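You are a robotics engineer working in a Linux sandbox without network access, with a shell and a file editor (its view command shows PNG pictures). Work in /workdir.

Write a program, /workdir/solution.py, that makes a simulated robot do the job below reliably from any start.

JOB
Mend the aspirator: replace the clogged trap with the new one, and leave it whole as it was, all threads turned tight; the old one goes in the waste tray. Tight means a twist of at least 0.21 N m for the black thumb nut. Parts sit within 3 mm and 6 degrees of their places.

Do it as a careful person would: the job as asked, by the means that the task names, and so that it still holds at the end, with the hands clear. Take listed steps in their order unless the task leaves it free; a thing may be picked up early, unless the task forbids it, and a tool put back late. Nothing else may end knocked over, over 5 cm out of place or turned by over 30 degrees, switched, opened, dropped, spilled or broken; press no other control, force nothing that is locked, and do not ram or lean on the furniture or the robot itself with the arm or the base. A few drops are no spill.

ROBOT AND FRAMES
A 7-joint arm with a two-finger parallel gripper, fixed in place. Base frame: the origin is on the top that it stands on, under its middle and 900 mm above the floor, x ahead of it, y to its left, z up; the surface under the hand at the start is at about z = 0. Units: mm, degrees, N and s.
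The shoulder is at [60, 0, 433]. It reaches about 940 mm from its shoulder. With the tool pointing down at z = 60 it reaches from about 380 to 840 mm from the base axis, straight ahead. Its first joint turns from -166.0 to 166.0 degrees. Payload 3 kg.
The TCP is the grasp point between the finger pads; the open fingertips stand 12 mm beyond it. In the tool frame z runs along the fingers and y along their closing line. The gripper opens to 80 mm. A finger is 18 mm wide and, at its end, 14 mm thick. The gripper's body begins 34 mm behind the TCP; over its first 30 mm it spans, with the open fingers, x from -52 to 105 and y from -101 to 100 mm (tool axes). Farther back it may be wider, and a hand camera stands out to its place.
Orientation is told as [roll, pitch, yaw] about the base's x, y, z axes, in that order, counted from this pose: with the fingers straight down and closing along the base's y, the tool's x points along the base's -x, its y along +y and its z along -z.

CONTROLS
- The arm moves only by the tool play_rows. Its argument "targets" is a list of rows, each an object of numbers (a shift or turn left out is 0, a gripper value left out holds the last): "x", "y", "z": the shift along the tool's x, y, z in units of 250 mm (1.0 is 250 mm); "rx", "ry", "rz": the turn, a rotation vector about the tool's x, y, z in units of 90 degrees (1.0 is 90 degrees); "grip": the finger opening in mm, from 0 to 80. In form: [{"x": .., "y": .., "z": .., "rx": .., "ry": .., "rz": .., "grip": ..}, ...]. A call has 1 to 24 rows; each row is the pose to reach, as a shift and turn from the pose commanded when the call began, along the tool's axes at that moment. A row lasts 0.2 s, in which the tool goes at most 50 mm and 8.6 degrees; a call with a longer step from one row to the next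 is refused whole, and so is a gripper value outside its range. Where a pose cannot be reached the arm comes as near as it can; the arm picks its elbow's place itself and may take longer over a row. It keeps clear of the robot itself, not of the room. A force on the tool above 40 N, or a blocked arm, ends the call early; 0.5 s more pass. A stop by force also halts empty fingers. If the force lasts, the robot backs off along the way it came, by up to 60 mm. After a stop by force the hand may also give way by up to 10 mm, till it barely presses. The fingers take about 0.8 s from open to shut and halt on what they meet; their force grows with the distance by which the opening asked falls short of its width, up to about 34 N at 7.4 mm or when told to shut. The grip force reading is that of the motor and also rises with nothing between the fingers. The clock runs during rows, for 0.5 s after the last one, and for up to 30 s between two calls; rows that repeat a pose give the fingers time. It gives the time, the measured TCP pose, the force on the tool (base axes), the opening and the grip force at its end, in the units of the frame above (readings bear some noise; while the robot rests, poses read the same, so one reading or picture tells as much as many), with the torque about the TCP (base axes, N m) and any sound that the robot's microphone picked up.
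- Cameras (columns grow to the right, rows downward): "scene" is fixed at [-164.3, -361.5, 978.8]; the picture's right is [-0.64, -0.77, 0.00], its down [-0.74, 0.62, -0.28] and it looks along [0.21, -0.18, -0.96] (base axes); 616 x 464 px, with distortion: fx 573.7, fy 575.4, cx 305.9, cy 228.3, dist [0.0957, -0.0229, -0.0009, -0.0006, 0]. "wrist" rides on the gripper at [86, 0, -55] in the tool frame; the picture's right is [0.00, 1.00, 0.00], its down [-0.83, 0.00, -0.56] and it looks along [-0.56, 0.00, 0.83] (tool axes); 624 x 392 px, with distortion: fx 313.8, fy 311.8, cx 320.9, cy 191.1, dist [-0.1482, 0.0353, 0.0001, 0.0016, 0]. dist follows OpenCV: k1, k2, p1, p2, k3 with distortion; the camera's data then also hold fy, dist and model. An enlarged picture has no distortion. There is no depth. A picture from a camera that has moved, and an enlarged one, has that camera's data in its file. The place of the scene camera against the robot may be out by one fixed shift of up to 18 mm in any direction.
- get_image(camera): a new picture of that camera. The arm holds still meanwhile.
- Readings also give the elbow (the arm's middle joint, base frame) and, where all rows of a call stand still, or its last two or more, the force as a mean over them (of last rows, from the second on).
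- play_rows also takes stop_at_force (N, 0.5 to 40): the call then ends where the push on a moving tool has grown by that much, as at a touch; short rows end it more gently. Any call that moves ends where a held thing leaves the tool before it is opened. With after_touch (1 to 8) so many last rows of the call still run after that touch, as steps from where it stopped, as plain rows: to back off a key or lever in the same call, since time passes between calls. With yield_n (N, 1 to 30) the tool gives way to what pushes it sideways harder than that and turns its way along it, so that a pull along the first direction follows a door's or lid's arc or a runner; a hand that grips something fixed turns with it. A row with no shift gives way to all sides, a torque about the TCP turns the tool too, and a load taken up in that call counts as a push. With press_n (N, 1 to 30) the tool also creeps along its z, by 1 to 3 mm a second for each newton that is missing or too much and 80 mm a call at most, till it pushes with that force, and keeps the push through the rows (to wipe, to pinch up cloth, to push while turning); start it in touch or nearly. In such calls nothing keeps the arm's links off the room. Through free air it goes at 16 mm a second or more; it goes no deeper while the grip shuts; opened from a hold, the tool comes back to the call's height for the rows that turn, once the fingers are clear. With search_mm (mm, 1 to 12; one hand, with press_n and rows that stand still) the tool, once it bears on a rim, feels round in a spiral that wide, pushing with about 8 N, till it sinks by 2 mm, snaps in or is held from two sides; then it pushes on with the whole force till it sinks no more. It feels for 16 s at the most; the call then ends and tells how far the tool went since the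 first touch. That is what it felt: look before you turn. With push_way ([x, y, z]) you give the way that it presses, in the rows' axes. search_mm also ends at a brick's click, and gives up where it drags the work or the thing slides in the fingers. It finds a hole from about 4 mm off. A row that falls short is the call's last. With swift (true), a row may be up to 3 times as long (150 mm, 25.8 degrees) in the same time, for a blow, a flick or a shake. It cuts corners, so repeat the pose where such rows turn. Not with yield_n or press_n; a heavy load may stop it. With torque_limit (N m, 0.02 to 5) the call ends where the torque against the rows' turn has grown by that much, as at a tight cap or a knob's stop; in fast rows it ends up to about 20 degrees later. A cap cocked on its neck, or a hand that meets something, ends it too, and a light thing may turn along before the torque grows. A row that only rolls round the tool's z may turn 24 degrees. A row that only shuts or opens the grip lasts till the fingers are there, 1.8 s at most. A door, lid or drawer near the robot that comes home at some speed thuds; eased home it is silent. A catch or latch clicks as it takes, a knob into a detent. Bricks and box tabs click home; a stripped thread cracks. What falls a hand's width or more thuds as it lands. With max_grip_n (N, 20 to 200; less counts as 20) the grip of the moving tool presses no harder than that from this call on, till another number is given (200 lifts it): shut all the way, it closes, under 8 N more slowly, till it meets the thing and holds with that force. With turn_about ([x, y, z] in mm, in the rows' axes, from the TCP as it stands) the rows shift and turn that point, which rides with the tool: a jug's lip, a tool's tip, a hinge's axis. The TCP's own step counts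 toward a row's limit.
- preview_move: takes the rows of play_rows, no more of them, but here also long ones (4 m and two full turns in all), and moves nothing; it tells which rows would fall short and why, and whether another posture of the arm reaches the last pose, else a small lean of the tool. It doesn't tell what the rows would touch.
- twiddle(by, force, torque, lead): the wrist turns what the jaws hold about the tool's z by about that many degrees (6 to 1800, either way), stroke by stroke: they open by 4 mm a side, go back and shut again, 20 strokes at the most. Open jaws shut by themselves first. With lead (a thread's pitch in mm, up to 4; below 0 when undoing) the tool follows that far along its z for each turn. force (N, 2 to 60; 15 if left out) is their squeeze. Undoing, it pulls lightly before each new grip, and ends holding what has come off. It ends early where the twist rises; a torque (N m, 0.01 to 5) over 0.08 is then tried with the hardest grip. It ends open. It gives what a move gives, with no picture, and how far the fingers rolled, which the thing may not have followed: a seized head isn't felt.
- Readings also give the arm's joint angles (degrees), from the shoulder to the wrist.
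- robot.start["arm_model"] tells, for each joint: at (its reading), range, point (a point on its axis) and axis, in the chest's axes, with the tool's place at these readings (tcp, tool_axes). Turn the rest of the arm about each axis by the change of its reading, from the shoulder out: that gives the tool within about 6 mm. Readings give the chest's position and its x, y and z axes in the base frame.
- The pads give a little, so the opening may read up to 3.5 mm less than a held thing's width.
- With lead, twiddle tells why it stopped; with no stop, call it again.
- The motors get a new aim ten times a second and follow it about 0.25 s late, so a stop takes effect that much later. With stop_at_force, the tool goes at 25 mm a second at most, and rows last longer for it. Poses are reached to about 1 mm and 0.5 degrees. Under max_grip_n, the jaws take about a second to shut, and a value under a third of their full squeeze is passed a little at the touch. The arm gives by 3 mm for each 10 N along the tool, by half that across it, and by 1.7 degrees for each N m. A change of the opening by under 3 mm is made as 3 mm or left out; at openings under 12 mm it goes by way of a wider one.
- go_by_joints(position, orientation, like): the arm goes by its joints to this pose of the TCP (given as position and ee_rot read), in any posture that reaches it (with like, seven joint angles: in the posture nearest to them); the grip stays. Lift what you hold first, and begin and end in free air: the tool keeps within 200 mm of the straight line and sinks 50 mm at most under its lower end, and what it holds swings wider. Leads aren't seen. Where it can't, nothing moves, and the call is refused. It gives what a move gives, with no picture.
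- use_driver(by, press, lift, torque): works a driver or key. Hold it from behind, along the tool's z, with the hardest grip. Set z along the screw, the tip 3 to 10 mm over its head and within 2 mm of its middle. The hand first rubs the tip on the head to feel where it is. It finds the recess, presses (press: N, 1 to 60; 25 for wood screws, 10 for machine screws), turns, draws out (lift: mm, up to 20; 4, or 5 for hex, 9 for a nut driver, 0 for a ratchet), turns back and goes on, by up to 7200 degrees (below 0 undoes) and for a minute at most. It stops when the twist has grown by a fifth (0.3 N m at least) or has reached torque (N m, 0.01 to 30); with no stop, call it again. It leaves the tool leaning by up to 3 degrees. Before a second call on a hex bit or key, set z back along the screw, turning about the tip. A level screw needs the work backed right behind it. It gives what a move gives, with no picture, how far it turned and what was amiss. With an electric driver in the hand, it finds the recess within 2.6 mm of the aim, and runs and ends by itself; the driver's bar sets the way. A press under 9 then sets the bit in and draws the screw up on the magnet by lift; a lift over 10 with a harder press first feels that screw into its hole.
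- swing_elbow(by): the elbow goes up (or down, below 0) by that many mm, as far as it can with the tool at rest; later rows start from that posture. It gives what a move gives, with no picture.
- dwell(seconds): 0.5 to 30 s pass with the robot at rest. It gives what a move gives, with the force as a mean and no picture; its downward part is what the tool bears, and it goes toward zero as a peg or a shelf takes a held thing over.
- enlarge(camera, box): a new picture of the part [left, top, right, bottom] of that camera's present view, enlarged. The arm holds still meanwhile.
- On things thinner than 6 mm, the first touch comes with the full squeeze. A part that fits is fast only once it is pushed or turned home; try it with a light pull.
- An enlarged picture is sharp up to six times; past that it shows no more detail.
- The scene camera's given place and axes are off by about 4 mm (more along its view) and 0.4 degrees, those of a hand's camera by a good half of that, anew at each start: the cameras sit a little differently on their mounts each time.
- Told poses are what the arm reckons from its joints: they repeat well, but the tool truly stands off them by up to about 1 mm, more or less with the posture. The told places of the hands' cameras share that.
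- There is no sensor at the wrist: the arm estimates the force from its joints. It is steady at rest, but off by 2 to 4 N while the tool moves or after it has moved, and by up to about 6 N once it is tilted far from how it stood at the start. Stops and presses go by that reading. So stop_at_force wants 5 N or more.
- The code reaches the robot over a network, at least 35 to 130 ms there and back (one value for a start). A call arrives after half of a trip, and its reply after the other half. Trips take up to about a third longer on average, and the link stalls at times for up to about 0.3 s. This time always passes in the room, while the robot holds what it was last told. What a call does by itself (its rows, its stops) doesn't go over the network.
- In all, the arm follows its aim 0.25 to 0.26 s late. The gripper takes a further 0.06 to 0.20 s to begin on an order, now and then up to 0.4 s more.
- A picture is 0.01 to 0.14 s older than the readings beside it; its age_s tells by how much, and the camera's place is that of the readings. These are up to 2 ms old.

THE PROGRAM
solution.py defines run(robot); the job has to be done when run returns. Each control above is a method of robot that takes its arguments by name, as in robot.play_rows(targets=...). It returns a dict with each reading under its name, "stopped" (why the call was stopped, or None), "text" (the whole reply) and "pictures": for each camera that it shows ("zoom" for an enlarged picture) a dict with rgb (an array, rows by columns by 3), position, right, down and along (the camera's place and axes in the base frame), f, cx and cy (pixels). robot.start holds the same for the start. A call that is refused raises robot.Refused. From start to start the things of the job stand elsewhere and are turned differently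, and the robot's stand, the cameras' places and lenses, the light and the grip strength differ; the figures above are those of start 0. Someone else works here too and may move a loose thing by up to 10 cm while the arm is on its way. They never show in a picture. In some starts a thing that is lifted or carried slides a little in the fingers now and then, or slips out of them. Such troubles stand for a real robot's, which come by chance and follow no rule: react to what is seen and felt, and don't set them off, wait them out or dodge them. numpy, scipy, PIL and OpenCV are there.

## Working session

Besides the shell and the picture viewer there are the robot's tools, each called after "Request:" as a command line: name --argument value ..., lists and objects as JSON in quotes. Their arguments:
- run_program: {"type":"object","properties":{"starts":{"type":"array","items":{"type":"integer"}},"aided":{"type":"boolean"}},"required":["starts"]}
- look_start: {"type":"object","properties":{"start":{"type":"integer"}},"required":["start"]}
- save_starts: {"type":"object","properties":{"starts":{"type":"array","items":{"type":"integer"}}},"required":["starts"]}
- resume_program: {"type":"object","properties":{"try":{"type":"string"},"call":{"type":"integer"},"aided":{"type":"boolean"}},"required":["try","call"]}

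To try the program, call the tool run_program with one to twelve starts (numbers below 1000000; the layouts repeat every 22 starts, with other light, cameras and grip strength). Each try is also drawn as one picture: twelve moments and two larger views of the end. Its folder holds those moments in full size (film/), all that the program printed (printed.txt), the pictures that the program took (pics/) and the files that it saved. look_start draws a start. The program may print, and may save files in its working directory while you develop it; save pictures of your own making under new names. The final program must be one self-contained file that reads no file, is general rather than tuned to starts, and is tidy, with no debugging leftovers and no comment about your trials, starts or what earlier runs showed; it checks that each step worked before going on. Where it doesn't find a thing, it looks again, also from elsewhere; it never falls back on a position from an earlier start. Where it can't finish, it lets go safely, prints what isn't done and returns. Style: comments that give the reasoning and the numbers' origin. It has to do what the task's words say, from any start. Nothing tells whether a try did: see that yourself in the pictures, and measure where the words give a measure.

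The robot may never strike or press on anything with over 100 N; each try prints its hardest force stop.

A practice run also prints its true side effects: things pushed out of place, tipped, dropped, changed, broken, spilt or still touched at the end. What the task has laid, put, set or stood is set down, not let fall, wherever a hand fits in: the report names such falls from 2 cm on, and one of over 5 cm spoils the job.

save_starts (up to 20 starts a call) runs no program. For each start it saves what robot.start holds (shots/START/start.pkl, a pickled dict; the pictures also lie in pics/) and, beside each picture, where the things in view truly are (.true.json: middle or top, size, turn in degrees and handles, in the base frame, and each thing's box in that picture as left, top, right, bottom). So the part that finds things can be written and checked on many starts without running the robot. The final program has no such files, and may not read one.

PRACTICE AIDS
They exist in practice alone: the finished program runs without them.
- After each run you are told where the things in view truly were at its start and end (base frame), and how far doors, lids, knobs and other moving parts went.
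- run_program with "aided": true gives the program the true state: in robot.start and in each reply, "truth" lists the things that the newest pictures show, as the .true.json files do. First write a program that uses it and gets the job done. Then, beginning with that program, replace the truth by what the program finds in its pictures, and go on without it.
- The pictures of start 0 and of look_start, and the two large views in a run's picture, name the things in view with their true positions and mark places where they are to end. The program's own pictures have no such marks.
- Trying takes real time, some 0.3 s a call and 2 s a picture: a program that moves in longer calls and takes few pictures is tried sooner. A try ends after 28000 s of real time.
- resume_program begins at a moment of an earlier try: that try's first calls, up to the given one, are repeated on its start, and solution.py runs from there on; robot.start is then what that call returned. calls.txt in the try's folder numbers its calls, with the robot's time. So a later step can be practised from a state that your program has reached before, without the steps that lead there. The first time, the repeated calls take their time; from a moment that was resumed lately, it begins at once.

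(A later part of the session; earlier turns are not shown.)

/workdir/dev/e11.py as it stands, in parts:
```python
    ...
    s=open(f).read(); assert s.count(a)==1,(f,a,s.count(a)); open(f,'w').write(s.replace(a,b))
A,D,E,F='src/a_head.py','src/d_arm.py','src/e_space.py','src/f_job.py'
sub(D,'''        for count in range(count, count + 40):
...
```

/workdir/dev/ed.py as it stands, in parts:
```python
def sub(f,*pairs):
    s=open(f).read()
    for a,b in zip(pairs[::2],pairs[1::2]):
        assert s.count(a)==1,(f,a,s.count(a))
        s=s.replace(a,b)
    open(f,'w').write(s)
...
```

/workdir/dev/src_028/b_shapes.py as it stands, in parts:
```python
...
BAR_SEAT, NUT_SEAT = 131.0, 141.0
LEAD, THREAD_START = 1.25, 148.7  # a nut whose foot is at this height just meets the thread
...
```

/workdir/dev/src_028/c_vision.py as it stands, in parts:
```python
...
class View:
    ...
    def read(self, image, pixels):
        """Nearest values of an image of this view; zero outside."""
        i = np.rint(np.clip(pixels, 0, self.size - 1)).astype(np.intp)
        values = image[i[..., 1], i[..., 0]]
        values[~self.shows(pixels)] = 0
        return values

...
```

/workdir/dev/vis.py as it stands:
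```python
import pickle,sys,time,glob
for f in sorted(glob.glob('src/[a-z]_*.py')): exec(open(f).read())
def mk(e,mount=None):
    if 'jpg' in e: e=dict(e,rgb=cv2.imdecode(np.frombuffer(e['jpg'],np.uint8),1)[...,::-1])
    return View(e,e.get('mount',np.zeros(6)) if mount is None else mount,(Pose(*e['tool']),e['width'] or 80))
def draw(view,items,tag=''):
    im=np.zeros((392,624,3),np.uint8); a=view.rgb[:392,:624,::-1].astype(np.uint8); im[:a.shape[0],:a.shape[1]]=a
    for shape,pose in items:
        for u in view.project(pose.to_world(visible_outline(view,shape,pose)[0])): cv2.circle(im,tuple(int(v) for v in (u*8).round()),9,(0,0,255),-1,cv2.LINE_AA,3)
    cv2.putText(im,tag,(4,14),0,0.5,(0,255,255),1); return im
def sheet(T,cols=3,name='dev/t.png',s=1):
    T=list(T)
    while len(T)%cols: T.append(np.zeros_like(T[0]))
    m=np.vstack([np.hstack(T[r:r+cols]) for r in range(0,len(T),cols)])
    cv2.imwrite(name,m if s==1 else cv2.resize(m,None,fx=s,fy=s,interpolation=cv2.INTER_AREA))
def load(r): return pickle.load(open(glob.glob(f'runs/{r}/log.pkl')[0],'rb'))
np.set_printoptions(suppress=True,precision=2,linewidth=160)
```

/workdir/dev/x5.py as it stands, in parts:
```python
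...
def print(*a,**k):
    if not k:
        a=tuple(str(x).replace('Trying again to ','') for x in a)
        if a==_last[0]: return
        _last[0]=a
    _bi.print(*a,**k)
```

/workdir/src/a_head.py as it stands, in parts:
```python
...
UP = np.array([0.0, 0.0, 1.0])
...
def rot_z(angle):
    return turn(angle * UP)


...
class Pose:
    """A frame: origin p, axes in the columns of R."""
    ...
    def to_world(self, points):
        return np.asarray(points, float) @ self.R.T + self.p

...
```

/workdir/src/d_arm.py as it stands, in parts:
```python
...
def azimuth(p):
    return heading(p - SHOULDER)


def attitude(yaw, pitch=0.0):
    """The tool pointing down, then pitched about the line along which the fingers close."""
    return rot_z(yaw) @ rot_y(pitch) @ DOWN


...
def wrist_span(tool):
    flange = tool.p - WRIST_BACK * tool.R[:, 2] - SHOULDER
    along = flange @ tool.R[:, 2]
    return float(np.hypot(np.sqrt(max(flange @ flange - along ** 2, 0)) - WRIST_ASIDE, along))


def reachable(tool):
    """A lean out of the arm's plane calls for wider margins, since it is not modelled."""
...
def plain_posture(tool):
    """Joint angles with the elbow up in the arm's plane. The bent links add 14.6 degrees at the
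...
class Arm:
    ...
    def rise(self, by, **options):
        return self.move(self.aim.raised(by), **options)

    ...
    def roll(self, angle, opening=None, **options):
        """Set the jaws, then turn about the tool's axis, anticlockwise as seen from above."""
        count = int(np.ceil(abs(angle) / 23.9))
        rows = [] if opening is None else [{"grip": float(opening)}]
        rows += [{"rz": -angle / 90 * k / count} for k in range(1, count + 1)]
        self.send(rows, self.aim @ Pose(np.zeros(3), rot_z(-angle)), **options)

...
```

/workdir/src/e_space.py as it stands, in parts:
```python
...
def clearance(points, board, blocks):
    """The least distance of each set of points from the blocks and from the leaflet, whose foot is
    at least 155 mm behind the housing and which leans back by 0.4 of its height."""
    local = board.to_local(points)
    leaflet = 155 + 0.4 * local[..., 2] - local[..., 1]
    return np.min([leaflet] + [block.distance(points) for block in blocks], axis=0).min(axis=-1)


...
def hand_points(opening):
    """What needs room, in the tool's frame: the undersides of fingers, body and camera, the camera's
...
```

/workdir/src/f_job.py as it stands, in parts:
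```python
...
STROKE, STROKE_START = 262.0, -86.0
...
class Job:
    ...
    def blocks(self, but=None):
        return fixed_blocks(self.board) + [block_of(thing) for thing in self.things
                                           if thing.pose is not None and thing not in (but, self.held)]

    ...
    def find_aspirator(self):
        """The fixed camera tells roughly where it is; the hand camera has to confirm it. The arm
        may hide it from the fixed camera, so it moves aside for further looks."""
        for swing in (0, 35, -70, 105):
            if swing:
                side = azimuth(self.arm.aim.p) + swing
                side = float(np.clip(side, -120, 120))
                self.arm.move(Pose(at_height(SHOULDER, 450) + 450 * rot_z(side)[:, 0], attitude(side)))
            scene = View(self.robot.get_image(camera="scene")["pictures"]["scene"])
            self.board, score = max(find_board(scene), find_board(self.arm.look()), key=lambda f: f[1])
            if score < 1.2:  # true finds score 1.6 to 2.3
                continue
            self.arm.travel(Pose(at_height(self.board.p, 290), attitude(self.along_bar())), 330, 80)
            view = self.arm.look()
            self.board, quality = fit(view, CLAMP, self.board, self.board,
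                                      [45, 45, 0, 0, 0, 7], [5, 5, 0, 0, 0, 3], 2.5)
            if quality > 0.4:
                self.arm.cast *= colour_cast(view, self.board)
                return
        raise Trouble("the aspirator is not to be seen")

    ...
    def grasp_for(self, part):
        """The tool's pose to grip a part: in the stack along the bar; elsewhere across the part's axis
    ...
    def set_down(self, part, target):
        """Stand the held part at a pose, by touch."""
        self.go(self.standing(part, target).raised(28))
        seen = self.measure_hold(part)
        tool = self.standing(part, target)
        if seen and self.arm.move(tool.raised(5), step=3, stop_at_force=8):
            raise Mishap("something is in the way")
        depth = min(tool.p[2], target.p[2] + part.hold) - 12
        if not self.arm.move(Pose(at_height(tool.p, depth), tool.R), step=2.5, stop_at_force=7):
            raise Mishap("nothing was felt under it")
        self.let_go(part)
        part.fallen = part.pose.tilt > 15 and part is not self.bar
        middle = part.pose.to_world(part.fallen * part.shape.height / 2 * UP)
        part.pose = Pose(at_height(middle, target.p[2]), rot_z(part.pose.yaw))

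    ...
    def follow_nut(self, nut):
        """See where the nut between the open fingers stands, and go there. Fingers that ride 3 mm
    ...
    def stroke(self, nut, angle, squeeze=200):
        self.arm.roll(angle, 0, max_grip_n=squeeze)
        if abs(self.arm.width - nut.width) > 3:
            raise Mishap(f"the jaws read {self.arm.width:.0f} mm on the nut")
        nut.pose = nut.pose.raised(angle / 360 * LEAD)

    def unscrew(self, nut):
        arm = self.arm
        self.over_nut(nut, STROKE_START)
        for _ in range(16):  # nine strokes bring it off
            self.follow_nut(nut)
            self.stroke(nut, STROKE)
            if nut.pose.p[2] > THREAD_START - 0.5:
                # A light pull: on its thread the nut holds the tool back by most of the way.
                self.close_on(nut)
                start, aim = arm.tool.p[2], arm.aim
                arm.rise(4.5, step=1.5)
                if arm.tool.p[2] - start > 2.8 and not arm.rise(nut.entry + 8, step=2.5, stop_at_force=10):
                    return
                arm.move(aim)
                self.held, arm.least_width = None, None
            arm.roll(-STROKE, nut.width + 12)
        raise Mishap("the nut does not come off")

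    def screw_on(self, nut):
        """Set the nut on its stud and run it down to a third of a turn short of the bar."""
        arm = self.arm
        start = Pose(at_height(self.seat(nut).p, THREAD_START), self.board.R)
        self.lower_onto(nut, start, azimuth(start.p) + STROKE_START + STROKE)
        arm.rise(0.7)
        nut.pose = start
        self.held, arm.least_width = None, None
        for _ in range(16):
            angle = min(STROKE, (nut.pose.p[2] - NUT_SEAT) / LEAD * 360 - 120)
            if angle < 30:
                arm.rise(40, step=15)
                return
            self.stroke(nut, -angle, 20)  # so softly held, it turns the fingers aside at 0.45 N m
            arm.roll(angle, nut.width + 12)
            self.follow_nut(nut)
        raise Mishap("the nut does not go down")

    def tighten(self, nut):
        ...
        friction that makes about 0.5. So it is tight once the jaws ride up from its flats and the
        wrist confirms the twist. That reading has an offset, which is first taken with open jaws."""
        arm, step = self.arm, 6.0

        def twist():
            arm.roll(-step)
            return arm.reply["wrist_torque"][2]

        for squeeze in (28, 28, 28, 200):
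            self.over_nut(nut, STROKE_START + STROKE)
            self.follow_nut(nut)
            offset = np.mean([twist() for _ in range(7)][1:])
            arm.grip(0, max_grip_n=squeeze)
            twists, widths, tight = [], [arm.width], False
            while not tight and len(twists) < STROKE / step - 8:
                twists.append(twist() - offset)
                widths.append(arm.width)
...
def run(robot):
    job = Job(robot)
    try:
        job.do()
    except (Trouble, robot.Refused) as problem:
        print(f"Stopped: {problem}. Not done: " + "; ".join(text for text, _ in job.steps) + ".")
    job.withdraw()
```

```bash
cd /workdir && grep -h "passed its limit" runs/011_start4/trace.txt runs/014_start26/trace.txt runs/015_start45/trace.txt | cut -c1-110; cat > dev/e12.py <<'EOF'
import sys; sys.path.insert(0,'dev')
from ed import sub
F='src/f_job.py'
sub(F,'''        for _ in range(16):
            angle = min(STROKE, (nut.pose.p[2] - NUT_SEAT) / LEAD * 360 - 120)
            if angle < 30:
                arm.rise(40, step=15)
                return
            self.stroke(nut, -angle, 20)  # so softly held, it turns the fingers aside at 0.45 N m
            arm.roll(angle, nut.width + 12)
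            self.follow_nut(nut)
''','''        for _ in range(16):
            angle = float(np.clip((nut.pose.p[2] - NUT_SEAT) / LEAD * 360 - 120, 30, STROKE))
            self.stroke(nut, -angle, 20)  # so softly held, it turns the fingers aside at 0.45 N m
            arm.roll(angle, nut.width + 12)
            self.follow_nut(nut)
            if nut.pose.p[2] < NUT_SEAT + LEAD:
                arm.rise(40, step=15)
                return
''',
'''run it down to a third of a turn short of the bar."""''','''run it down to within a turn of the bar. The last stroke aims a
        third of a turn short, since the nut's height is seen only to about half a millimetre."""''',
'''tool.R), step=2.5, stop_at_force=7):''','''tool.R), step=1.5, stop_at_force=7):''',
'''for squeeze in (28, 28, 28, 200):''','''for squeeze in (28, 28, 28, 28, 200):''')
EOF
python3 dev/e12.py; awk 'length>118{print FILENAME": "FNR": "length}' src/*.py
```

```text
357.3 take/move [-0.4, -0.4, 121.0] [0.0, 13.7, 32.0] F [1.0, -0.7, 2.0] T 0.05 w 30.1 q [-21, 141] stopped in
240.8 park/set_down/move [-151.7, -71.0, 37.3] [-0.3, 0.2, -158.3] F [0.2, 0.1, -0.8] T -0.13 w 11.7 q [22, 11
777.6 take/locate/go/travel/_mv/move [-9.6, -17.1, 153.0] [0.2, -0.2, 136.0] F [0.4, 1.1, 1.1] T -0.09 w 46.0 
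781.1 take/locate/go/travel/_mv/move [-8.6, -18.3, 153.2] [0.2, -0.2, 136.0] F [0.0, 0.3, 0.0] T 0.04 w 46.0 q
784.5 take/locate/go/travel/_mv/move [-9.2, -18.5, 153.2] [0.4, -0.1, 136.0] F [-1.4, -1.1, -0.4] T 0.01 w 46.
788.6 take/locate/go/travel/_mv/move [-8.3, -17.4, 152.5] [0.7, -0.1, 135.9] F [-0.9, 2.3, 3.8] T -0.22 w 46.0
```

View /workdir/runs/029_start87/film.png

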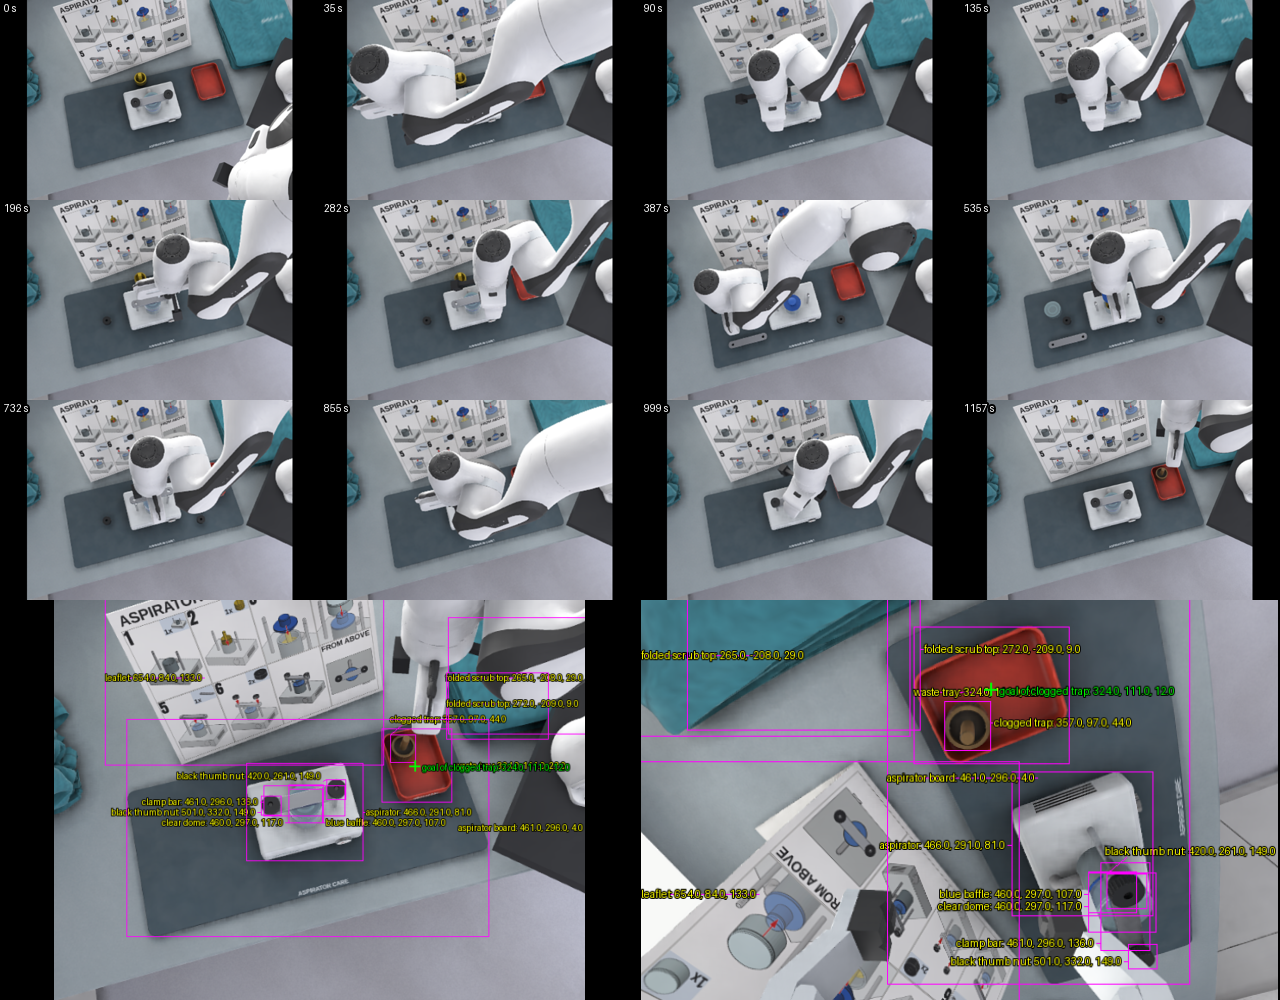

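```bash
cd /workdir && python3 - <<'EOF'
import json,glob,numpy as np
seen={}
for f in sorted(glob.glob('shots/*/pics/*scene*.true.json')+glob.glob('shots/*/*scene*.true.json')):
    T=json.load(open(f)); T=T if isinstance(T,list) else T.get('things',T)
    s=int(f.split('/')[1])
    for t in T:
        if 'waste' in t['name'] and 'suction' in t['name']:
            if not seen: print(t)
            c=t.get('top') or t.get('centre'); seen[s]=round(float(np.hypot(c[0]-60,c[1])))
print(sorted(seen.values()))
EOF
```

```text
{'name': 'suction waste', 'top': [44.0, -762.0, 12.0], 'size': [94.0, 124.0], 'yaw': -97.0}
[213, 213, 224, 224, 265, 265, 282, 282, 286, 286, 286, 286, 286, 286, 286, 288, 288, 291, 293, 293, 293, 300, 300, 308, 682, 682, 729, 729, 730, 730, 730, 730, 736, 736, 749, 761, 761, 762, 762]
```

```bash
cd /workdir && cat > dev/e13.py <<'EOF'
import sys; sys.path.insert(0,'dev')
from ed import sub
F='src/f_job.py'
sub(F,'''if score < 1.2:  # true finds score 1.6 to 2.3''','''if score < 1.2:  # one of its three signs alone gives up to 1''',
'''    except (Trouble, robot.Refused) as problem:
        print(f"Stopped''','''    except Exception as problem:  # whatever it was, the hand still has to let go and leave
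        print(f"Stopped''')
EOF
python3 dev/e13.py; dev/build.sh dev/hook.py dev/x4.py
```

```text
1629 solution.py
```

Request:
run_program --starts '[2,4,7,9,13,16,19,21]' --aided true

```text
start 2: the program ran to its end; ended at 1432 s after 930 calls; force stops 0; side effects: none; picture: runs/030_start2/film.png
truly, at the start (base frame, mm): new trap middle [668.0, 316.0, 40.0], turned 45.0 degrees; blue baffle middle [464.0, 278.0, 107.0], turned -140.0 degrees; clear dome middle [464.0, 278.0, 117.0], turned -140.0 degrees; clamp bar middle [465.0, 278.0, 136.0], turned -140.0 degrees; black thumb nut middle [506.0, 313.0, 149.0], turned -140.0 degrees; black thumb nut middle [423.0, 243.0, 149.0], turned -140.0 degrees; suction waste top [325.0, 95.0, 12.0], turned -140.0 degrees; aspirator middle [469.0, 273.0, 81.0], turned -140.0 degrees; waste tray middle [325.0, 95.0, 22.0], turned -140.0 degrees; aspirator board middle [464.0, 278.0, 4.0], turned -140.0 degrees; leaflet middle [629.0, -13.0, 133.0], turned -139.0 degrees
truly, at the end (base frame, mm): blue baffle middle [465.0, 279.0, 107.0], turned -140.0 degrees; clear dome middle [465.0, 278.0, 117.0], turned 30.0 degrees; clamp bar middle [465.0, 279.0, 136.0], turned -140.0 degrees; black thumb nut middle [506.0, 313.0, 149.0], turned 126.0 degrees; black thumb nut middle [423.0, 244.0, 149.0], turned 175.0 degrees; clogged trap middle [356.0, 80.0, 44.0], turned 164.0 degrees; suction waste top [326.0, 95.0, 12.0], turned -140.0 degrees; waste tray middle [326.0, 95.0, 22.0], turned -140.0 degrees; aspirator middle [469.0, 273.0, 81.0], turned -140.0 degrees; leaflet middle [629.0, -13.0, 133.0], turned -139.0 degrees; aspirator board middle [465.0, 278.0, 4.0], turned -140.0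 degrees; folded scrub top middle [263.0, -223.0, 29.0], turned -138.0 degrees; folded scrub top middle [270.0, -224.0, 9.0], turned -141.0 degrees
DROP clogged trap [139.0, 55.0, 241.0] -> ([89.0, 34.0, 86.0], 0)
Trying again to put the clogged trap in the tray: it slipped out of the fingers
DROP dome [-84.0, -60.0, 200.0] -> ([-112.0, -80.0, 22.0], 0)
Trying again to fit the dome: it slipped out of the fingers
DROP thumb nut [-64.0, -26.0, 195.0] -> ([-88.0, -31.0, 62.0], 0) ([-54.0, -0.0, 150.0], 0)
Trying again to screw on the thumb nut: it slipped out of the fingers
sim 1431.8 real 2814 cpu 89

start 4: the program ran to its end; ended at 1161 s after 783 calls; force stops 0; side effects: none; picture: runs/030_start4/film.png
truly, at the start (base frame, mm): new trap middle [552.0, 104.0, 40.0], turned 171.0 degrees; blue baffle middle [435.0, 183.0, 107.0], turned -148.0 degrees; clear dome middle [435.0, 183.0, 117.0], turned -148.0 degrees; clamp bar middle [435.0, 183.0, 136.0], turned -148.0 degrees; black thumb nut middle [481.0, 212.0, 149.0], turned -148.0 degrees; black thumb nut middle [390.0, 154.0, 149.0], turned -148.0 degrees; suction waste top [272.0, 20.0, 12.0], turned -148.0 degrees; leaflet middle [627.0, -58.0, 133.0], turned -149.0 degrees; waste tray middle [272.0, 20.0, 22.0], turned -148.0 degrees
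truly, at the end (base frame, mm): blue baffle middle [436.0, 182.0, 107.0], turned 105.0 degrees; clear dome middle [436.0, 183.0, 117.0], turned -145.0 degrees; clamp bar middle [436.0, 182.0, 136.0], turned -148.0 degrees; black thumb nut middle [481.0, 211.0, 149.0], turned 31.0 degrees; black thumb nut middle [390.0, 153.0, 149.0], turned -7.0 degrees; clogged trap middle [307.0, 1.0, 44.0], turned 179.0 degrees; suction waste top [272.0, 20.0, 12.0], turned -148.0 degrees; waste tray middle [272.0, 20.0, 22.0], turned -148.0 degrees; aspirator middle [439.0, 176.0, 81.0], turned -148.0 degrees; aspirator board middle [435.0, 182.0, 4.0], turned -148.0 degrees; leaflet middle [627.0, -58.0, 133.0], turned -149.0 degrees; folded scrub top middle [167.0, -286.0, 29.0], turned -146.0 degrees; folded scrub top middle [173.0, -289.0, 9.0], turned -149.0 degrees
DROP baffle [-84.0, -60.0, 207.0] -> ([-68.0, -35.0, 70.0], 0)
Trying again to take off the baffle: it slipped out of the fingers
DROP baffle [-47.0, -36.0, 206.0] -> ([-59.0, -48.0, 70.0], 0)
Trying again to fit the baffle: it slipped out of the fingers
Trying again to fit the dome: it slipped out of the fingers
sim 1161.4 real 2430 cpu 78

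start 7: the program ran to its end; ended at 1256 s after 863 calls; force stops 0; side effects: none; picture: runs/030_start7/film.png
truly, at the start (base frame, mm): new trap middle [592.0, 440.0, 40.0], turned 174.0 degrees; blue baffle middle [390.0, 386.0, 107.0], turned -127.0 degrees; clear dome middle [390.0, 386.0, 117.0], turned -127.0 degrees; clamp bar middle [390.0, 386.0, 136.0], turned -127.0 degrees; black thumb nut middle [422.0, 429.0, 149.0], turned -127.0 degrees; black thumb nut middle [357.0, 343.0, 149.0], turned -127.0 degrees; suction waste top [294.0, 177.0, 12.0], turned -127.0 degrees; aspirator middle [396.0, 382.0, 81.0], turned -127.0 degrees
truly, at the end (base frame, mm): blue baffle middle [390.0, 387.0, 107.0], turned -127.0 degrees; clear dome middle [390.0, 388.0, 117.0], turned -125.0 degrees; clamp bar middle [390.0, 386.0, 136.0], turned -128.0 degrees; black thumb nut middle [422.0, 429.0, 149.0], turned 160.0 degrees; black thumb nut middle [357.0, 344.0, 149.0], turned -121.0 degrees; clogged trap middle [328.0, 169.0, 44.0], turned -148.0 degrees; suction waste top [294.0, 177.0, 12.0], turned -127.0 degrees; waste tray middle [294.0, 177.0, 22.0], turned -127.0 degrees; aspirator middle [396.0, 382.0, 81.0], turned -127.0 degrees; aspirator board middle [390.0, 386.0, 4.0], turned -127.0 degrees; leaflet middle [643.0, 206.0, 133.0], turned -122.0 degrees; folded scrub top middle [301.0, -147.0, 29.0], turned -126.0 degrees; folded scrub top middle [308.0, -147.0, 9.0], turned -129.0 degrees
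DROP thumb nut [159.0, -79.0, 194.0] -> ([141.0, -67.0, 16.0], 0) ([-180.0, -20.0, 16.0], 0)
Trying again to take off the thumb nut: it slipped out of the fingers
DROP dome [-231.0, -61.0, 200.0] -> ([-233.0, -61.0, 22.0], 0)
Trying again to fit the dome: it slipped out of the fingers
sim 1255.7 real 2677 cpu 79

start 9: the program ran to its end; ended at 704 s after 368 calls; force stops 0; side effects: none; picture: runs/030_start9/film.png
truly, at the start (base frame, mm): new trap middle [722.0, 305.0, 40.0], turned 71.0 degrees; blue baffle middle [494.0, 242.0, 107.0], turned -146.0 degrees; clear dome middle [494.0, 242.0, 117.0], turned -146.0 degrees; clamp bar middle [494.0, 242.0, 136.0], turned -146.0 degrees; black thumb nut middle [539.0, 272.0, 149.0], turned -146.0 degrees; black thumb nut middle [449.0, 212.0, 149.0], turned -146.0 degrees; suction waste top [336.0, 75.0, 12.0], turned -146.0 degrees; aspirator middle [498.0, 236.0, 81.0], turned -146.0 degrees; aspirator board middle [494.0, 242.0, 4.0], turned -146.0 degrees; waste tray middle [336.0, 75.0, 22.0], turned -146.0 degrees
truly, at the end (base frame, mm): new trap middle [723.0, 305.0, 40.0], turned 71.0 degrees; blue baffle middle [650.0, 263.0, 24.0], turned -146.0 degrees; clear dome middle [627.0, 332.0, 22.0], turned -176.0 degrees; clamp bar middle [663.0, 405.0, 13.0], turned 124.0 degrees; black thumb nut middle [317.0, 219.0, 16.0], turned 48.0 degrees; black thumb nut middle [597.0, 409.0, 16.0], turned 55.0 degrees; clogged trap middle [571.0, 365.0, 40.0], turned -156.0 degrees; suction waste top [334.0, 74.0, 12.0], turned -146.0 degrees; aspirator middle [499.0, 236.0, 81.0], turned -146.0 degrees; aspirator board middle [494.0, 242.0, 4.0], turned -146.0 degrees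; leaflet middle [641.0, -9.0, 133.0], turned -145.0 degrees; waste tray middle [334.0, 74.0, 22.0], turned -146.0 degrees
DROP clogged trap [140.0, 54.0, 241.0] -> ([130.0, 39.0, 30.0], 90)
Trying again to put the clogged trap in the tray: it slipped out of the fingers
Trying again to put the clogged trap in the tray: the arm fell short
Trying again to put the clogged trap in the tray: the arm fell short
Trying again to put the clogged trap in the tray: the arm fell short
Trying again to put the clogged trap in the tray: the arm fell short
Trying again to put the clogged trap in the tray: the arm fell short
Trying again to put the clogged trap in the tray: the arm fell short
Trying again to put the clogged trap in the tray: the arm fell short
Stopped: it went wrong eight times. Not done: put the clogged trap in the tray; fit the new trap; fit the baffle; fit the dome; fit the clamp bar; screw on the thumb nut; screw on the thumb nut; tighten the thumb nuts; see that the clogged trap is still in the tray.
sim 703.5 real 1496 cpu 65

start 13: the program ran to its end; ended at 1143 s after 760 calls; force stops 0; side effects: none; picture: runs/030_start13/film.png
truly, at the start (base frame, mm): new trap middle [488.0, 383.0, 40.0], turned 30.0 degrees; blue baffle middle [359.0, 404.0, 107.0], turned -123.0 degrees; clear dome middle [359.0, 404.0, 117.0], turned -123.0 degrees; clamp bar middle [359.0, 404.0, 136.0], turned -123.0 degrees; black thumb nut middle [388.0, 449.0, 149.0], turned -123.0 degrees; black thumb nut middle [329.0, 358.0, 149.0], turned -123.0 degrees; suction waste top [278.0, 188.0, 12.0], turned -123.0 degrees; aspirator middle [365.0, 400.0, 81.0], turned -123.0 degrees; aspirator board middle [359.0, 404.0, 4.0], turned -123.0 degrees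; waste tray middle [278.0, 188.0, 22.0], turned -123.0 degrees
truly, at the end (base frame, mm): blue baffle middle [359.0, 404.0, 107.0], turned -123.0 degrees; clear dome middle [358.0, 404.0, 117.0], turned -123.0 degrees; clamp bar middle [359.0, 404.0, 136.0], turned -123.0 degrees; black thumb nut middle [388.0, 449.0, 149.0], turned 141.0 degrees; black thumb nut middle [329.0, 359.0, 149.0], turned -42.0 degrees; clogged trap middle [315.0, 183.0, 44.0], turned -144.0 degrees; suction waste top [278.0, 188.0, 12.0], turned -123.0 degrees; waste tray middle [278.0, 188.0, 22.0], turned -123.0 degrees; aspirator middle [365.0, 400.0, 81.0], turned -123.0 degrees; aspirator board middle [359.0, 404.0, 4.0], turned -123.0 degrees; leaflet middle [614.0, 240.0, 133.0], turned -114.0 degrees; folded scrub top middle [309.0, -134.0, 29.0], turned -122.0 degrees; folded scrub top middle [316.0, -134.0, 9.0], turned -124.0 degrees
DROP clamp bar [-180.0, -70.0, 155.0] -> ([-182.0, -71.0, 13.0], 0)
Trying again to fit the clamp bar: it slipped out of the fingers
sim 1142.8 real 2430 cpu 73

start 16: the program ran to its end; ended at 550 s after 313 calls; force stops 0; side effects: none; picture: runs/030_start16/film.png
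truly, at the start (base frame, mm): new trap middle [182.0, -270.0, 40.0], turned -36.0 degrees; blue baffle middle [59.0, -453.0, 107.0], turned -94.0 degrees; clear dome middle [59.0, -453.0, 117.0], turned -94.0 degrees; clamp bar middle [59.0, -453.0, 136.0], turned -94.0 degrees; black thumb nut middle [63.0, -399.0, 149.0], turned -94.0 degrees; black thumb nut middle [55.0, -507.0, 149.0], turned -94.0 degrees; suction waste top [93.0, -681.0, 12.0], turned -94.0 degrees; aspirator middle [66.0, -453.0, 81.0], turned -94.0 degrees; aspirator board middle [59.0, -453.0, 4.0], turned -94.0 degrees; waste tray middle [93.0, -681.0, 22.0], turned -94.0 degrees
truly, at the end (base frame, mm): new trap middle [162.0, -190.0, 40.0], turned -36.0 degrees; blue baffle middle [-12.0, -728.0, 24.0], turned 26.0 degrees; clear dome middle [-20.0, -316.0, 22.0], turned 82.0 degrees; clamp bar middle [-48.0, -686.0, 13.0], turned -124.0 degrees; black thumb nut middle [-43.0, -606.0, 16.0], turned 94.0 degrees; black thumb nut middle [29.0, -581.0, 16.0], turned 108.0 degrees; clogged trap middle [92.0, -682.0, 44.0], turned -94.0 degrees; suction waste top [93.0, -681.0, 12.0], turned -94.0 degrees; waste tray middle [93.0, -681.0, 22.0], turned -94.0 degrees; aspirator middle [66.0, -453.0, 81.0], turned -94.0 degrees; aspirator board middle [59.0, -453.0, 4.0], turned -94.0 degrees; leaflet middle [374.0, -461.0, 133.0], turned -95.0 degrees
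DROP dome [0.0, -0.0, 200.0] -> ([-1.0, -1.0, 117.0], 0)
Trying again to take off the dome: it slipped out of the fingers
Trying again to fit the new trap: the new trap has moved
Stopped: the new trap is not to be seen within reach. Not done: fit the new trap; fit the baffle; fit the dome; fit the clamp bar; screw on the thumb nut; screw on the thumb nut; tighten the thumb nuts; see that the clogged trap is still in the tray.
sim 549.9 real 1181 cpu 67

start 19: the program ran to its end; ended at 845 s after 518 calls; force stops 0; side effects: none; picture: runs/030_start19/film.png
truly, at the start (base frame, mm): new trap middle [614.0, 193.0, 40.0], turned 163.0 degrees; blue baffle middle [489.0, 261.0, 107.0], turned -144.0 degrees; clear dome middle [489.0, 261.0, 117.0], turned -144.0 degrees; clamp bar middle [489.0, 261.0, 136.0], turned -144.0 degrees; black thumb nut middle [533.0, 293.0, 149.0], turned -144.0 degrees; black thumb nut middle [445.0, 229.0, 149.0], turned -144.0 degrees; suction waste top [337.0, 88.0, 12.0], turned -144.0 degrees; waste tray middle [337.0, 88.0, 22.0], turned -144.0 degrees; aspirator middle [494.0, 255.0, 81.0], turned -144.0 degrees; leaflet middle [674.0, 23.0, 133.0], turned -144.0 degrees
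truly, at the end (base frame, mm): new trap middle [601.0, 125.0, 22.0], turned -177.0 degrees; blue baffle middle [677.0, 411.0, 24.0], turned -114.0 degrees; clear dome middle [694.0, 335.0, 22.0], turned -143.0 degrees; clamp bar middle [594.0, 424.0, 13.0], turned -144.0 degrees; black thumb nut middle [627.0, 362.0, 16.0], turned 49.0 degrees; black thumb nut middle [312.0, 233.0, 16.0], turned 42.0 degrees; clogged trap middle [369.0, 71.0, 44.0], turned -167.0 degrees; suction waste top [337.0, 88.0, 12.0], turned -144.0 degrees; waste tray middle [337.0, 88.0, 22.0], turned -144.0 degrees; aspirator middle [494.0, 255.0, 81.0], turned -144.0 degrees; aspirator board middle [489.0, 261.0, 4.0], turned -144.0 degrees; leaflet middle [674.0, 23.0, 133.0], turned -144.0 degrees
DROP dome [-0.0, 0.0, 200.0] -> ([-0.0, 0.0, 117.0], 0)
Trying again to take off the dome: it slipped out of the fingers
DROP new trap [-36.0, 75.0, 240.0] -> ([-10.0, 176.0, 22.0], 90)
Trying again to fit the new trap: it slipped out of the fingers
Trying again to fit the new trap: the new trap is not seen from close by
Trying again to fit the new trap: the new trap is not seen from close by
Trying again to fit the new trap: the new trap is not seen from close by
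Trying again to fit the new trap: the new trap is not seen from close by
Trying again to fit the new trap: the new trap is not seen from close by
Trying again to fit the new trap: the new trap is not seen from close by
Trying again to fit the new trap: the new trap is not seen from close by
Stopped: it went wrong eight times. Not done: fit the new trap; fit the baffle; fit the dome; fit the clamp bar; screw on the thumb nut; screw on the thumb nut; tighten the thumb nuts; see that the clogged trap is still in the tray.
sim 845.1 real 1730 cpu 236

start 21: the program ran to its end; ended at 654 s after 377 calls; force stops 0; side effects: none; picture: runs/030_start21/film.png
truly, at the start (base frame, mm): new trap middle [554.0, 215.0, 40.0], turned 129.0 degrees; blue baffle middle [460.0, 296.0, 107.0], turned -139.0 degrees; clear dome middle [460.0, 296.0, 117.0], turned -139.0 degrees; clamp bar middle [461.0, 296.0, 136.0], turned -139.0 degrees; black thumb nut middle [501.0, 332.0, 149.0], turned -139.0 degrees; black thumb nut middle [420.0, 261.0, 149.0], turned -139.0 degrees; suction waste top [324.0, 111.0, 12.0], turned -139.0 degrees; leaflet middle [654.0, 84.0, 133.0], turned -131.0 degrees; waste tray middle [324.0, 111.0, 22.0], turned -139.0 degrees
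truly, at the end (base frame, mm): new trap middle [554.0, 215.0, 40.0], turned 129.0 degrees; blue baffle middle [609.0, 536.0, 27.0], turned 11.0 degrees; clear dome middle [310.0, 257.0, 22.0], turned -139.0 degrees; clamp bar middle [654.0, 425.0, 13.0], turned -109.0 degrees; black thumb nut middle [535.0, 455.0, 16.0], turned 34.0 degrees; black thumb nut middle [594.0, 401.0, 16.0], turned 60.0 degrees; clogged trap middle [460.0, 296.0, 86.0], turned -139.0 degrees; suction waste top [324.0, 111.0, 12.0], turned -139.0 degrees; aspirator middle [465.0, 291.0, 81.0], turned -139.0 degrees; aspirator board middle [460.0, 296.0, 4.0], turned -139.0 degrees; waste tray middle [324.0, 111.0, 22.0], turned -139.0 degrees; leaflet middle [654.0, 84.0, 133.0], turned -131.0 degrees
DROP thumb nut [-171.0, 1.0, 195.0] -> ([54.0, 0.0, 149.0], 0) ([-172.0, -0.0, 16.0], 0)
Trying again to take off the thumb nut: it slipped out of the fingers
DROP clamp bar [171.0, -100.0, 158.0] -> ([170.0, -100.0, 13.0], 0)
Trying again to take off the clamp bar: it slipped out of the fingers
DROP baffle [-147.0, -26.0, 207.0] -> ([-245.0, -102.0, 27.0], 132) ([-242.0, -96.0, 27.0], 132)
Trying again to take off the baffle: it slipped out of the fingers
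Trying again to take off the baffle: the fingers met something
Trying again to take off the baffle: the fingers met something
Trying again to take off the baffle: the fingers met something
Trying again to take off the baffle: the fingers met something
Trying again to take off the baffle: the fingers met something
Trying again to take off the baffle: there is no room for the hand at the baffle
Trying again to take off the baffle: the baffle is not seen from close by
Stopped: it went wrong eight times. Not done: take off the baffle; put the clogged trap in the tray; fit the new trap; fit the baffle; fit the dome; fit the clamp bar; screw on the thumb nut; screw on the thumb nut; tighten the thumb nuts; see that the clogged trap is still in the tray.
sim 654.0 real 1306 cpu 91
```

```bash
cd /workdir && n=$(grep -n "take/see TRAP" runs/030_start16/trace.txt | head -1 | cut -d: -f1); tail -n +$n runs/030_start16/trace.txt | grep -v "raise_elbow" | sed -E 's#take/locate/##; s/ F \[.*\] T \S+//; s/ d \[.*//' | awk '!/scan/ || $6>0.3' | cut -c1-170 | head -40
```

```text
  fit 61 take/see TRAP q -0.00 board [-189.68, 106.13, 8.26]
510.5 back_off/grip [-191.0, 110.0, 88.8] [0.1, 0.0, -13.9] w 39.7 q [-8, 167] -61   
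512.3 back_off/rise/move [-191.7, 110.8, 190.1] [8.5, 6.8, -13.4] w 39.7 q [19, 167] -83   
513.6 go/travel/grip [-191.5, 110.9, 189.8] [8.5, 6.8, -13.4] w 29.7 q [19, 167] -83   
516.1 go/travel/move [-191.4, 110.4, 143.7] [6.9, 5.8, -13.6] w 29.7 q [14, 167] -83   
  fit 62 see TRAP q 0.05 board [-201.2, 98.21, 8.35]
517.4 search_for/go/travel/rise/move [-191.3, 110.8, 195.4] [8.9, 7.0, -13.4] w 29.7 q [18, 167] -83   
518.8 search_for/go/travel/move [-170.6, -19.8, 269.9] [13.6, 0.5, -4.1] w 79.9 q [3, 167] -94   
  fit 63 search_for/scan TRAP q 0.87 board [-268.68, 83.77, 8.0]
  fit 63 search_for/scan TRAP q 0.87 board [-268.67, 83.76, 8.0]
  fit 63 search_for/scan TRAP q 0.87 board [-268.69, 83.78, 8.0]
522.2 search_for/go/travel/move [0.1, -19.4, 269.5] [0.2, -0.1, -4.0] w 79.9 q [2, 146] -95   
524.7 search_for/go/travel/move [169.9, -19.3, 269.6] [0.2, 0.1, -4.0] w 79.9 q [4, 110] -96   
529.1 search_for/go/travel/move [-170.3, 0.8, 269.5] [-1.5, 12.8, -94.5] w 79.9 q [7, 167] -93   
531.7 search_for/go/travel/move [0.2, 0.0, 269.1] [-0.2, 0.1, -94.3] w 79.9 q [3, 146] -94   
534.2 search_for/go/travel/move [170.3, 1.0, 269.6] [-0.2, 0.2, -94.2] w 79.9 q [5, 110] -95   
539.3 search_for/go/travel/move [-96.4, 0.9, 269.7] [0.2, 0.2, 46.9] w 79.9 q [12, 163] -99   
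541.6 search_for/go/travel/move [-169.8, 0.4, 269.1] [1.7, -12.7, 85.6] w 79.9 q [5, 167] -92   
544.0 search_for/go/travel/move [0.3, 0.9, 269.1] [0.2, -0.2, 85.8] w 79.9 q [1, 146] -91   
546.5 search_for/go/travel/move [169.9, 0.5, 269.6] [0.1, -0.2, 85.8] w 79.9 q [3, 110] -94   
548.2 withdraw/back_off/grip [170.0, 0.4, 269.6] [0.1, 0.0, 85.8] w 79.9 q [3, 110] -94   
549.1 withdraw/back_off/rise/move [170.0, 0.4, 269.6] [0.1, 0.0, 85.8] w 79.9 q [3, 110] -94   
549.9 withdraw/rise/move [169.9, 0.3, 279.5] [0.1, 0.0, 85.8] w 79.9 q [3, 110] -94   
mount [-2.75, 0.84, -1.96, 0.08, 0.08, 0.19] board [59.08, -452.56, 0.0] -94.0232164031114
```

```bash
cd /workdir && awk '/^DROP/{n++} n==1' runs/030_start9/trace.txt | grep -v "raise_elbow\|  fit\|settle" | sed -E 's#take/locate/##; s/ F \[.*\] T \S+//; s/ d \[.*//' | cut -c1-230 | head -30
```

```text
DROP clogged trap {'([130.0, 39.0, 30.0], 90)'}
456.9 dispose/over_tray/go/travel/move [139.6, 54.2, 240.9] [0.1, 0.2, 18.5] w 0.0 q [-16, 161] 34  the held thing left the tool 
458.2 back_off/grip [139.5, 54.1, 240.8] [0.1, 0.2, 18.5] w 10.1 q [-16, 161] 34   
459.0 back_off/rise/move [139.5, 54.1, 240.9] [0.1, 0.2, 18.5] w 10.1 q [-16, 161] 34   
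460.2 dispose/trap_in_tray/over_tray/go/travel/move [209.9, 81.5, 199.1] [0.1, 7.0, 10.3] w 10.1 q [-20, 167] 29   
462.5 dispose/go/travel/move [140.0, 54.0, 191.8] [-0.1, -0.2, 38.6] w 30.0 q [-15, 161] 35   
465.1 dispose/go/travel/move [139.7, 54.3, 143.6] [-0.1, -0.2, 38.5] w 30.0 q [-9, 159] 33   
469.0 dispose/take/go/travel/rise/move [139.7, 53.9, 190.8] [-0.2, -0.2, 38.5] w 30.0 q [-20, 161] 40   
473.2 dispose/take/go/travel/move [156.4, 42.3, 190.9] [-0.2, 0.0, -177.8] w 30.0 q [-11, 165] 32   
474.6 dispose/take/go/travel/move [160.2, 38.5, 191.0] [0.0, 0.3, -145.9] w 30.0 q [-11, 166] 31   
480.1 dispose/take/go/travel/move [160.7, 38.9, 69.4] [0.0, 0.3, -146.1] w 30.0 q [1, 158] 19   
489.9 dispose/take/move [160.7, 38.8, 29.7] [0.2, -0.1, -146.1] w 30.0 q [0, 154] 20   
495.9 dispose/take/close_on/grip [161.1, 38.8, 29.5] [0.0, 0.3, -146.1] w 12.0 q [0, 154] 19   
496.9 dispose/take/lift/rise/move [160.9, 39.0, 36.6] [0.0, 0.3, -146.1] w 12.0 q [0, 155] 20   
498.2 dispose/take/lift/rise/move [160.5, 39.0, 49.2] [0.0, 0.3, -146.1] w 12.0 q [0, 156] 20   
500.1 dispose/over_tray/go/travel/rise/move [161.0, 38.7, 240.3] [0.0, 0.3, -146.1] w 12.0 q [2, 166] 17   
504.4 dispose/over_tray/go/travel/move [167.2, 81.5, 240.3] [-4.0, -0.6, 73.5] w 12.0 q [21, 167] -5   
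506.6 dispose/over_tray/go/travel/move [170.2, 99.4, 240.2] [0.0, -4.8, 10.8] w 12.0 q [28, 167] -13   
514.5 dispose/over_tray/go/travel/move [168.8, 100.6, 129.5] [0.1, -40.5, 10.6] w 12.0 q [122, 162] -64 ['row 9 (row 9: joint 5 at its end (1 is at the shoulder); short by 2.0 mm and 3.0 degrees)']  
515.6 dispose/over_tray/go/travel/move [168.9, 100.4, 129.3] [0.1, -40.5, 10.6] w 12.0 q [122, 162] -64 ['row 1 (row 1: joint 5 at its end (1 is at the shoulder); short by 5.0 mm and 4.0 degrees)']  
516.6 back_off/lift/rise/move [169.6, 100.6, 136.7] [0.1, -40.4, 10.6] w 12.0 q [121, 163] -63   
520.9 back_off/lift/rise/move [169.9, 99.8, 211.2] [0.1, -5.7, 10.6] w 12.0 q [92, 159] -64   
522.7 back_off/lift/rise/move [169.9, 99.6, 240.7] [0.1, -5.0, 10.6] w 12.0 q [85, 160] -60   
525.9 back_off/unwind [169.7, 99.7, 330.3] [0.2, 0.0, 10.5] w 12.0 q [0, 160] 10   
528.3 back_off/unwind [0.1, 0.8, 330.0] [0.0, 0.0, 29.0] w 12.0 q [2, 135] 26   
531.3 dispose/over_tray/go/travel/move [170.5, 104.7, 241.0] [-0.2, -5.1, 9.7] w 12.0 q [-14, 167] 21   
539.9 dispose/over_tray/go/travel/move [170.3, 105.2, 131.3] [0.0, -40.6, 9.7] w 12.0 q [121, 162] -66 ['row 9 (row 9: joint 5 at its end (1 is at the shoulder); short by 2.0 mm and 3.0 degrees)']  
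541.0 dispose/set_down/go/travel/move [170.2, 105.3, 130.2] [0.0, -40.6, 9.7] w 12.0 q [122, 162] -65 ['row 1 (row 1: joint 5 at its end (1 is at the shoulder); short by 17.0 mm and 2.0 degrees)']  
542.0 back_off/lift/rise/move [170.5, 105.2, 137.6] [0.0, -40.6, 9.7] w 12.0 q [121, 163] -64   
546.3 back_off/lift/rise/move [170.7, 105.3, 211.1] [0.0, -6.1, 9.6] w 12.0 q [93, 159] -65   
```

```bash
cd /workdir && cat dev/show.py | head -30; python3 dev/show.py 030_start16 2 1 60 63; ls runs/030_start16/pics | tail -12
```

```text
# show.py RUN cols scale idx... (idx may be RUN:idx)
exec(open('dev/vis.py').read())
T=[];C={}
for a in sys.argv[4:]:
    r,i=a.split(':') if ':' in a else (sys.argv[1],a)
    if r not in C: C[r]=load(r)
    e=C[r][int(i)]; best={}
    for f in e['fits']:
        if f[0] not in best or f[3]>best[f[0]][3]: best[f[0]]=f
    T.append(draw(mk(e),[(globals()[f[0]],Pose(f[1],f[2])) for f in best.values() if f[0]],f"{a} {e['tag'][-40:]} "+' '.join('%.2f'%f[3] for f in best.values())))
sheet(T,int(sys.argv[2]),s=float(sys.argv[3]))
338_wrist.json
338_wrist.png
340_wrist.json
340_wrist.png
342_wrist.json
342_wrist.png
345_wrist.json
345_wrist.png
347_wrist.json
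347_wrist.png
349_wrist.json
349_wrist.png
```

View /workdir/dev/t.png

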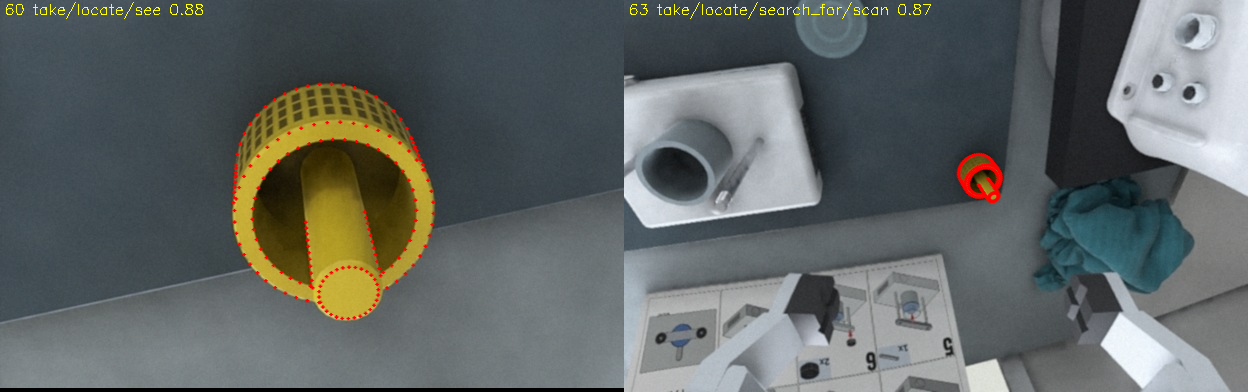

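```bash
cd /workdir && cat dev/vis.py | head -30; cat > dev/k1.py <<'EOF'
exec(''.join(open(f).read() for f in sorted(__import__('glob').glob('src/*.py'))))
import pickle
class Rb: start=pickle.load(open('shots/16/start.pkl','rb'))
j=Job(Rb); j.board=Pose([59.08,-452.56,0],rot_z(-94.02))
t=j.new_trap; t.pose=j.board@Pose([-268.7,83.8,8])
print(t.pose.p, j.grasp_for(t))
p=t.pose.to_world(t.hold*UP); hand=hand_points(t.opening)
for dy in (0,180,90,-90,45):
  for pitch in (0,8,16,24,32,-8,-16,-24):
    tool=Pose(p,attitude(azimuth(p)+dy,pitch))
    print(dy,pitch,'span %.0f'%wrist_span(tool),reachable(tool),'room %.0f'%clearance(tool.to_world(hand),j.board,j.blocks(t)),np.round(plain_posture(tool)).tolist()) if dy in(0,180) or pitch==0 else None
EOF
python3 dev/k1.py
```

```text
import pickle,sys,time,glob
for f in sorted(glob.glob('src/[a-z]_*.py')): exec(open(f).read())
def mk(e,mount=None):
    if 'jpg' in e: e=dict(e,rgb=cv2.imdecode(np.frombuffer(e['jpg'],np.uint8),1)[...,::-1])
    return View(e,e.get('mount',np.zeros(6)) if mount is None else mount,(Pose(*e['tool']),e['width'] or 80))
def draw(view,items,tag=''):
    im=np.zeros((392,624,3),np.uint8); a=view.rgb[:392,:624,::-1].astype(np.uint8); im[:a.shape[0],:a.shape[1]]=a
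    for shape,pose in items:
        for u in view.project(pose.to_world(visible_outline(view,shape,pose)[0])): cv2.circle(im,tuple(int(v) for v in (u*8).round()),9,(0,0,255),-1,cv2.LINE_AA,3)
    cv2.putText(im,tag,(4,14),0,0.5,(0,255,255),1); return im
def sheet(T,cols=3,name='dev/t.png',s=1):
    T=list(T)
    while len(T)%cols: T.append(np.zeros_like(T[0]))
    m=np.vstack([np.hstack(T[r:r+cols]) for r in range(0,len(T),cols)])
    cv2.imwrite(name,m if s==1 else cv2.resize(m,None,fx=s,fy=s,interpolation=cv2.INTER_AREA))
def load(r): return pickle.load(open(glob.glob(f'runs/{r}/log.pkl')[0],'rb'))
np.set_printoptions(suppress=True,precision=2,linewidth=160)
[ 161.51095069 -190.39587137    8.        ] None
0 0 span 202 False room -29 [-62.0, 33.0, 0.0, 176.0, 0.0, -29.0, 0.0]
0 8 span 215 False room -29 [-62.0, 28.0, 0.0, 174.0, 0.0, -13.0, 0.0]
0 16 span 235 False room -28 [-62.0, 25.0, 0.0, 170.0, 0.0, 1.0, 0.0]
0 24 span 260 True room -27 [-62.0, 24.0, 0.0, 166.0, 0.0, 14.0, 0.0]
0 32 span 288 True room -26 [-62.0, 26.0, 0.0, 161.0, 0.0, 26.0, 0.0]
0 -8 span 198 False room -30 [-62.0, 41.0, 0.0, 177.0, 0.0, -46.0, 0.0]
0 -16 span 203 False room -63 [-62.0, 51.0, 0.0, 176.0, 0.0, -63.0, 0.0]
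0 -24 span 216 False room -63 [-62.0, 61.0, 0.0, 173.0, 0.0, -79.0, 0.0]
180 0 span 202 False room -29 [-62.0, 33.0, 0.0, 176.0, 0.0, -29.0, -180.0]
180 8 span 198 False room -30 [-62.0, 41.0, 0.0, 177.0, 0.0, -46.0, -180.0]
180 16 span 203 False room -36 [-62.0, 51.0, 0.0, 176.0, 0.0, -63.0, -180.0]
180 24 span 216 False room -62 [-62.0, 61.0, 0.0, 173.0, 0.0, -79.0, -180.0]
180 32 span 229 False room -74 [-62.0, 71.0, 0.0, 170.0, 0.0, -93.0, -180.0]
180 -8 span 215 False room -29 [-62.0, 28.0, 0.0, 174.0, 0.0, -13.0, -180.0]
180 -16 span 235 False room -28 [-62.0, 25.0, 0.0, 170.0, 0.0, 1.0, -180.0]
180 -24 span 260 True room -27 [-62.0, 24.0, 0.0, 166.0, 0.0, 14.0, -180.0]
90 0 span 202 False room -24 [-62.0, 33.0, 0.0, 176.0, 0.0, -29.0, -90.0]
-90 0 span 202 False room -17 [-62.0, 33.0, 0.0, 176.0, 0.0, -29.0, 90.0]
45 0 span 202 False room -26 [-62.0, 33.0, 0.0, 176.0, 0.0, -29.0, -45.0]
```

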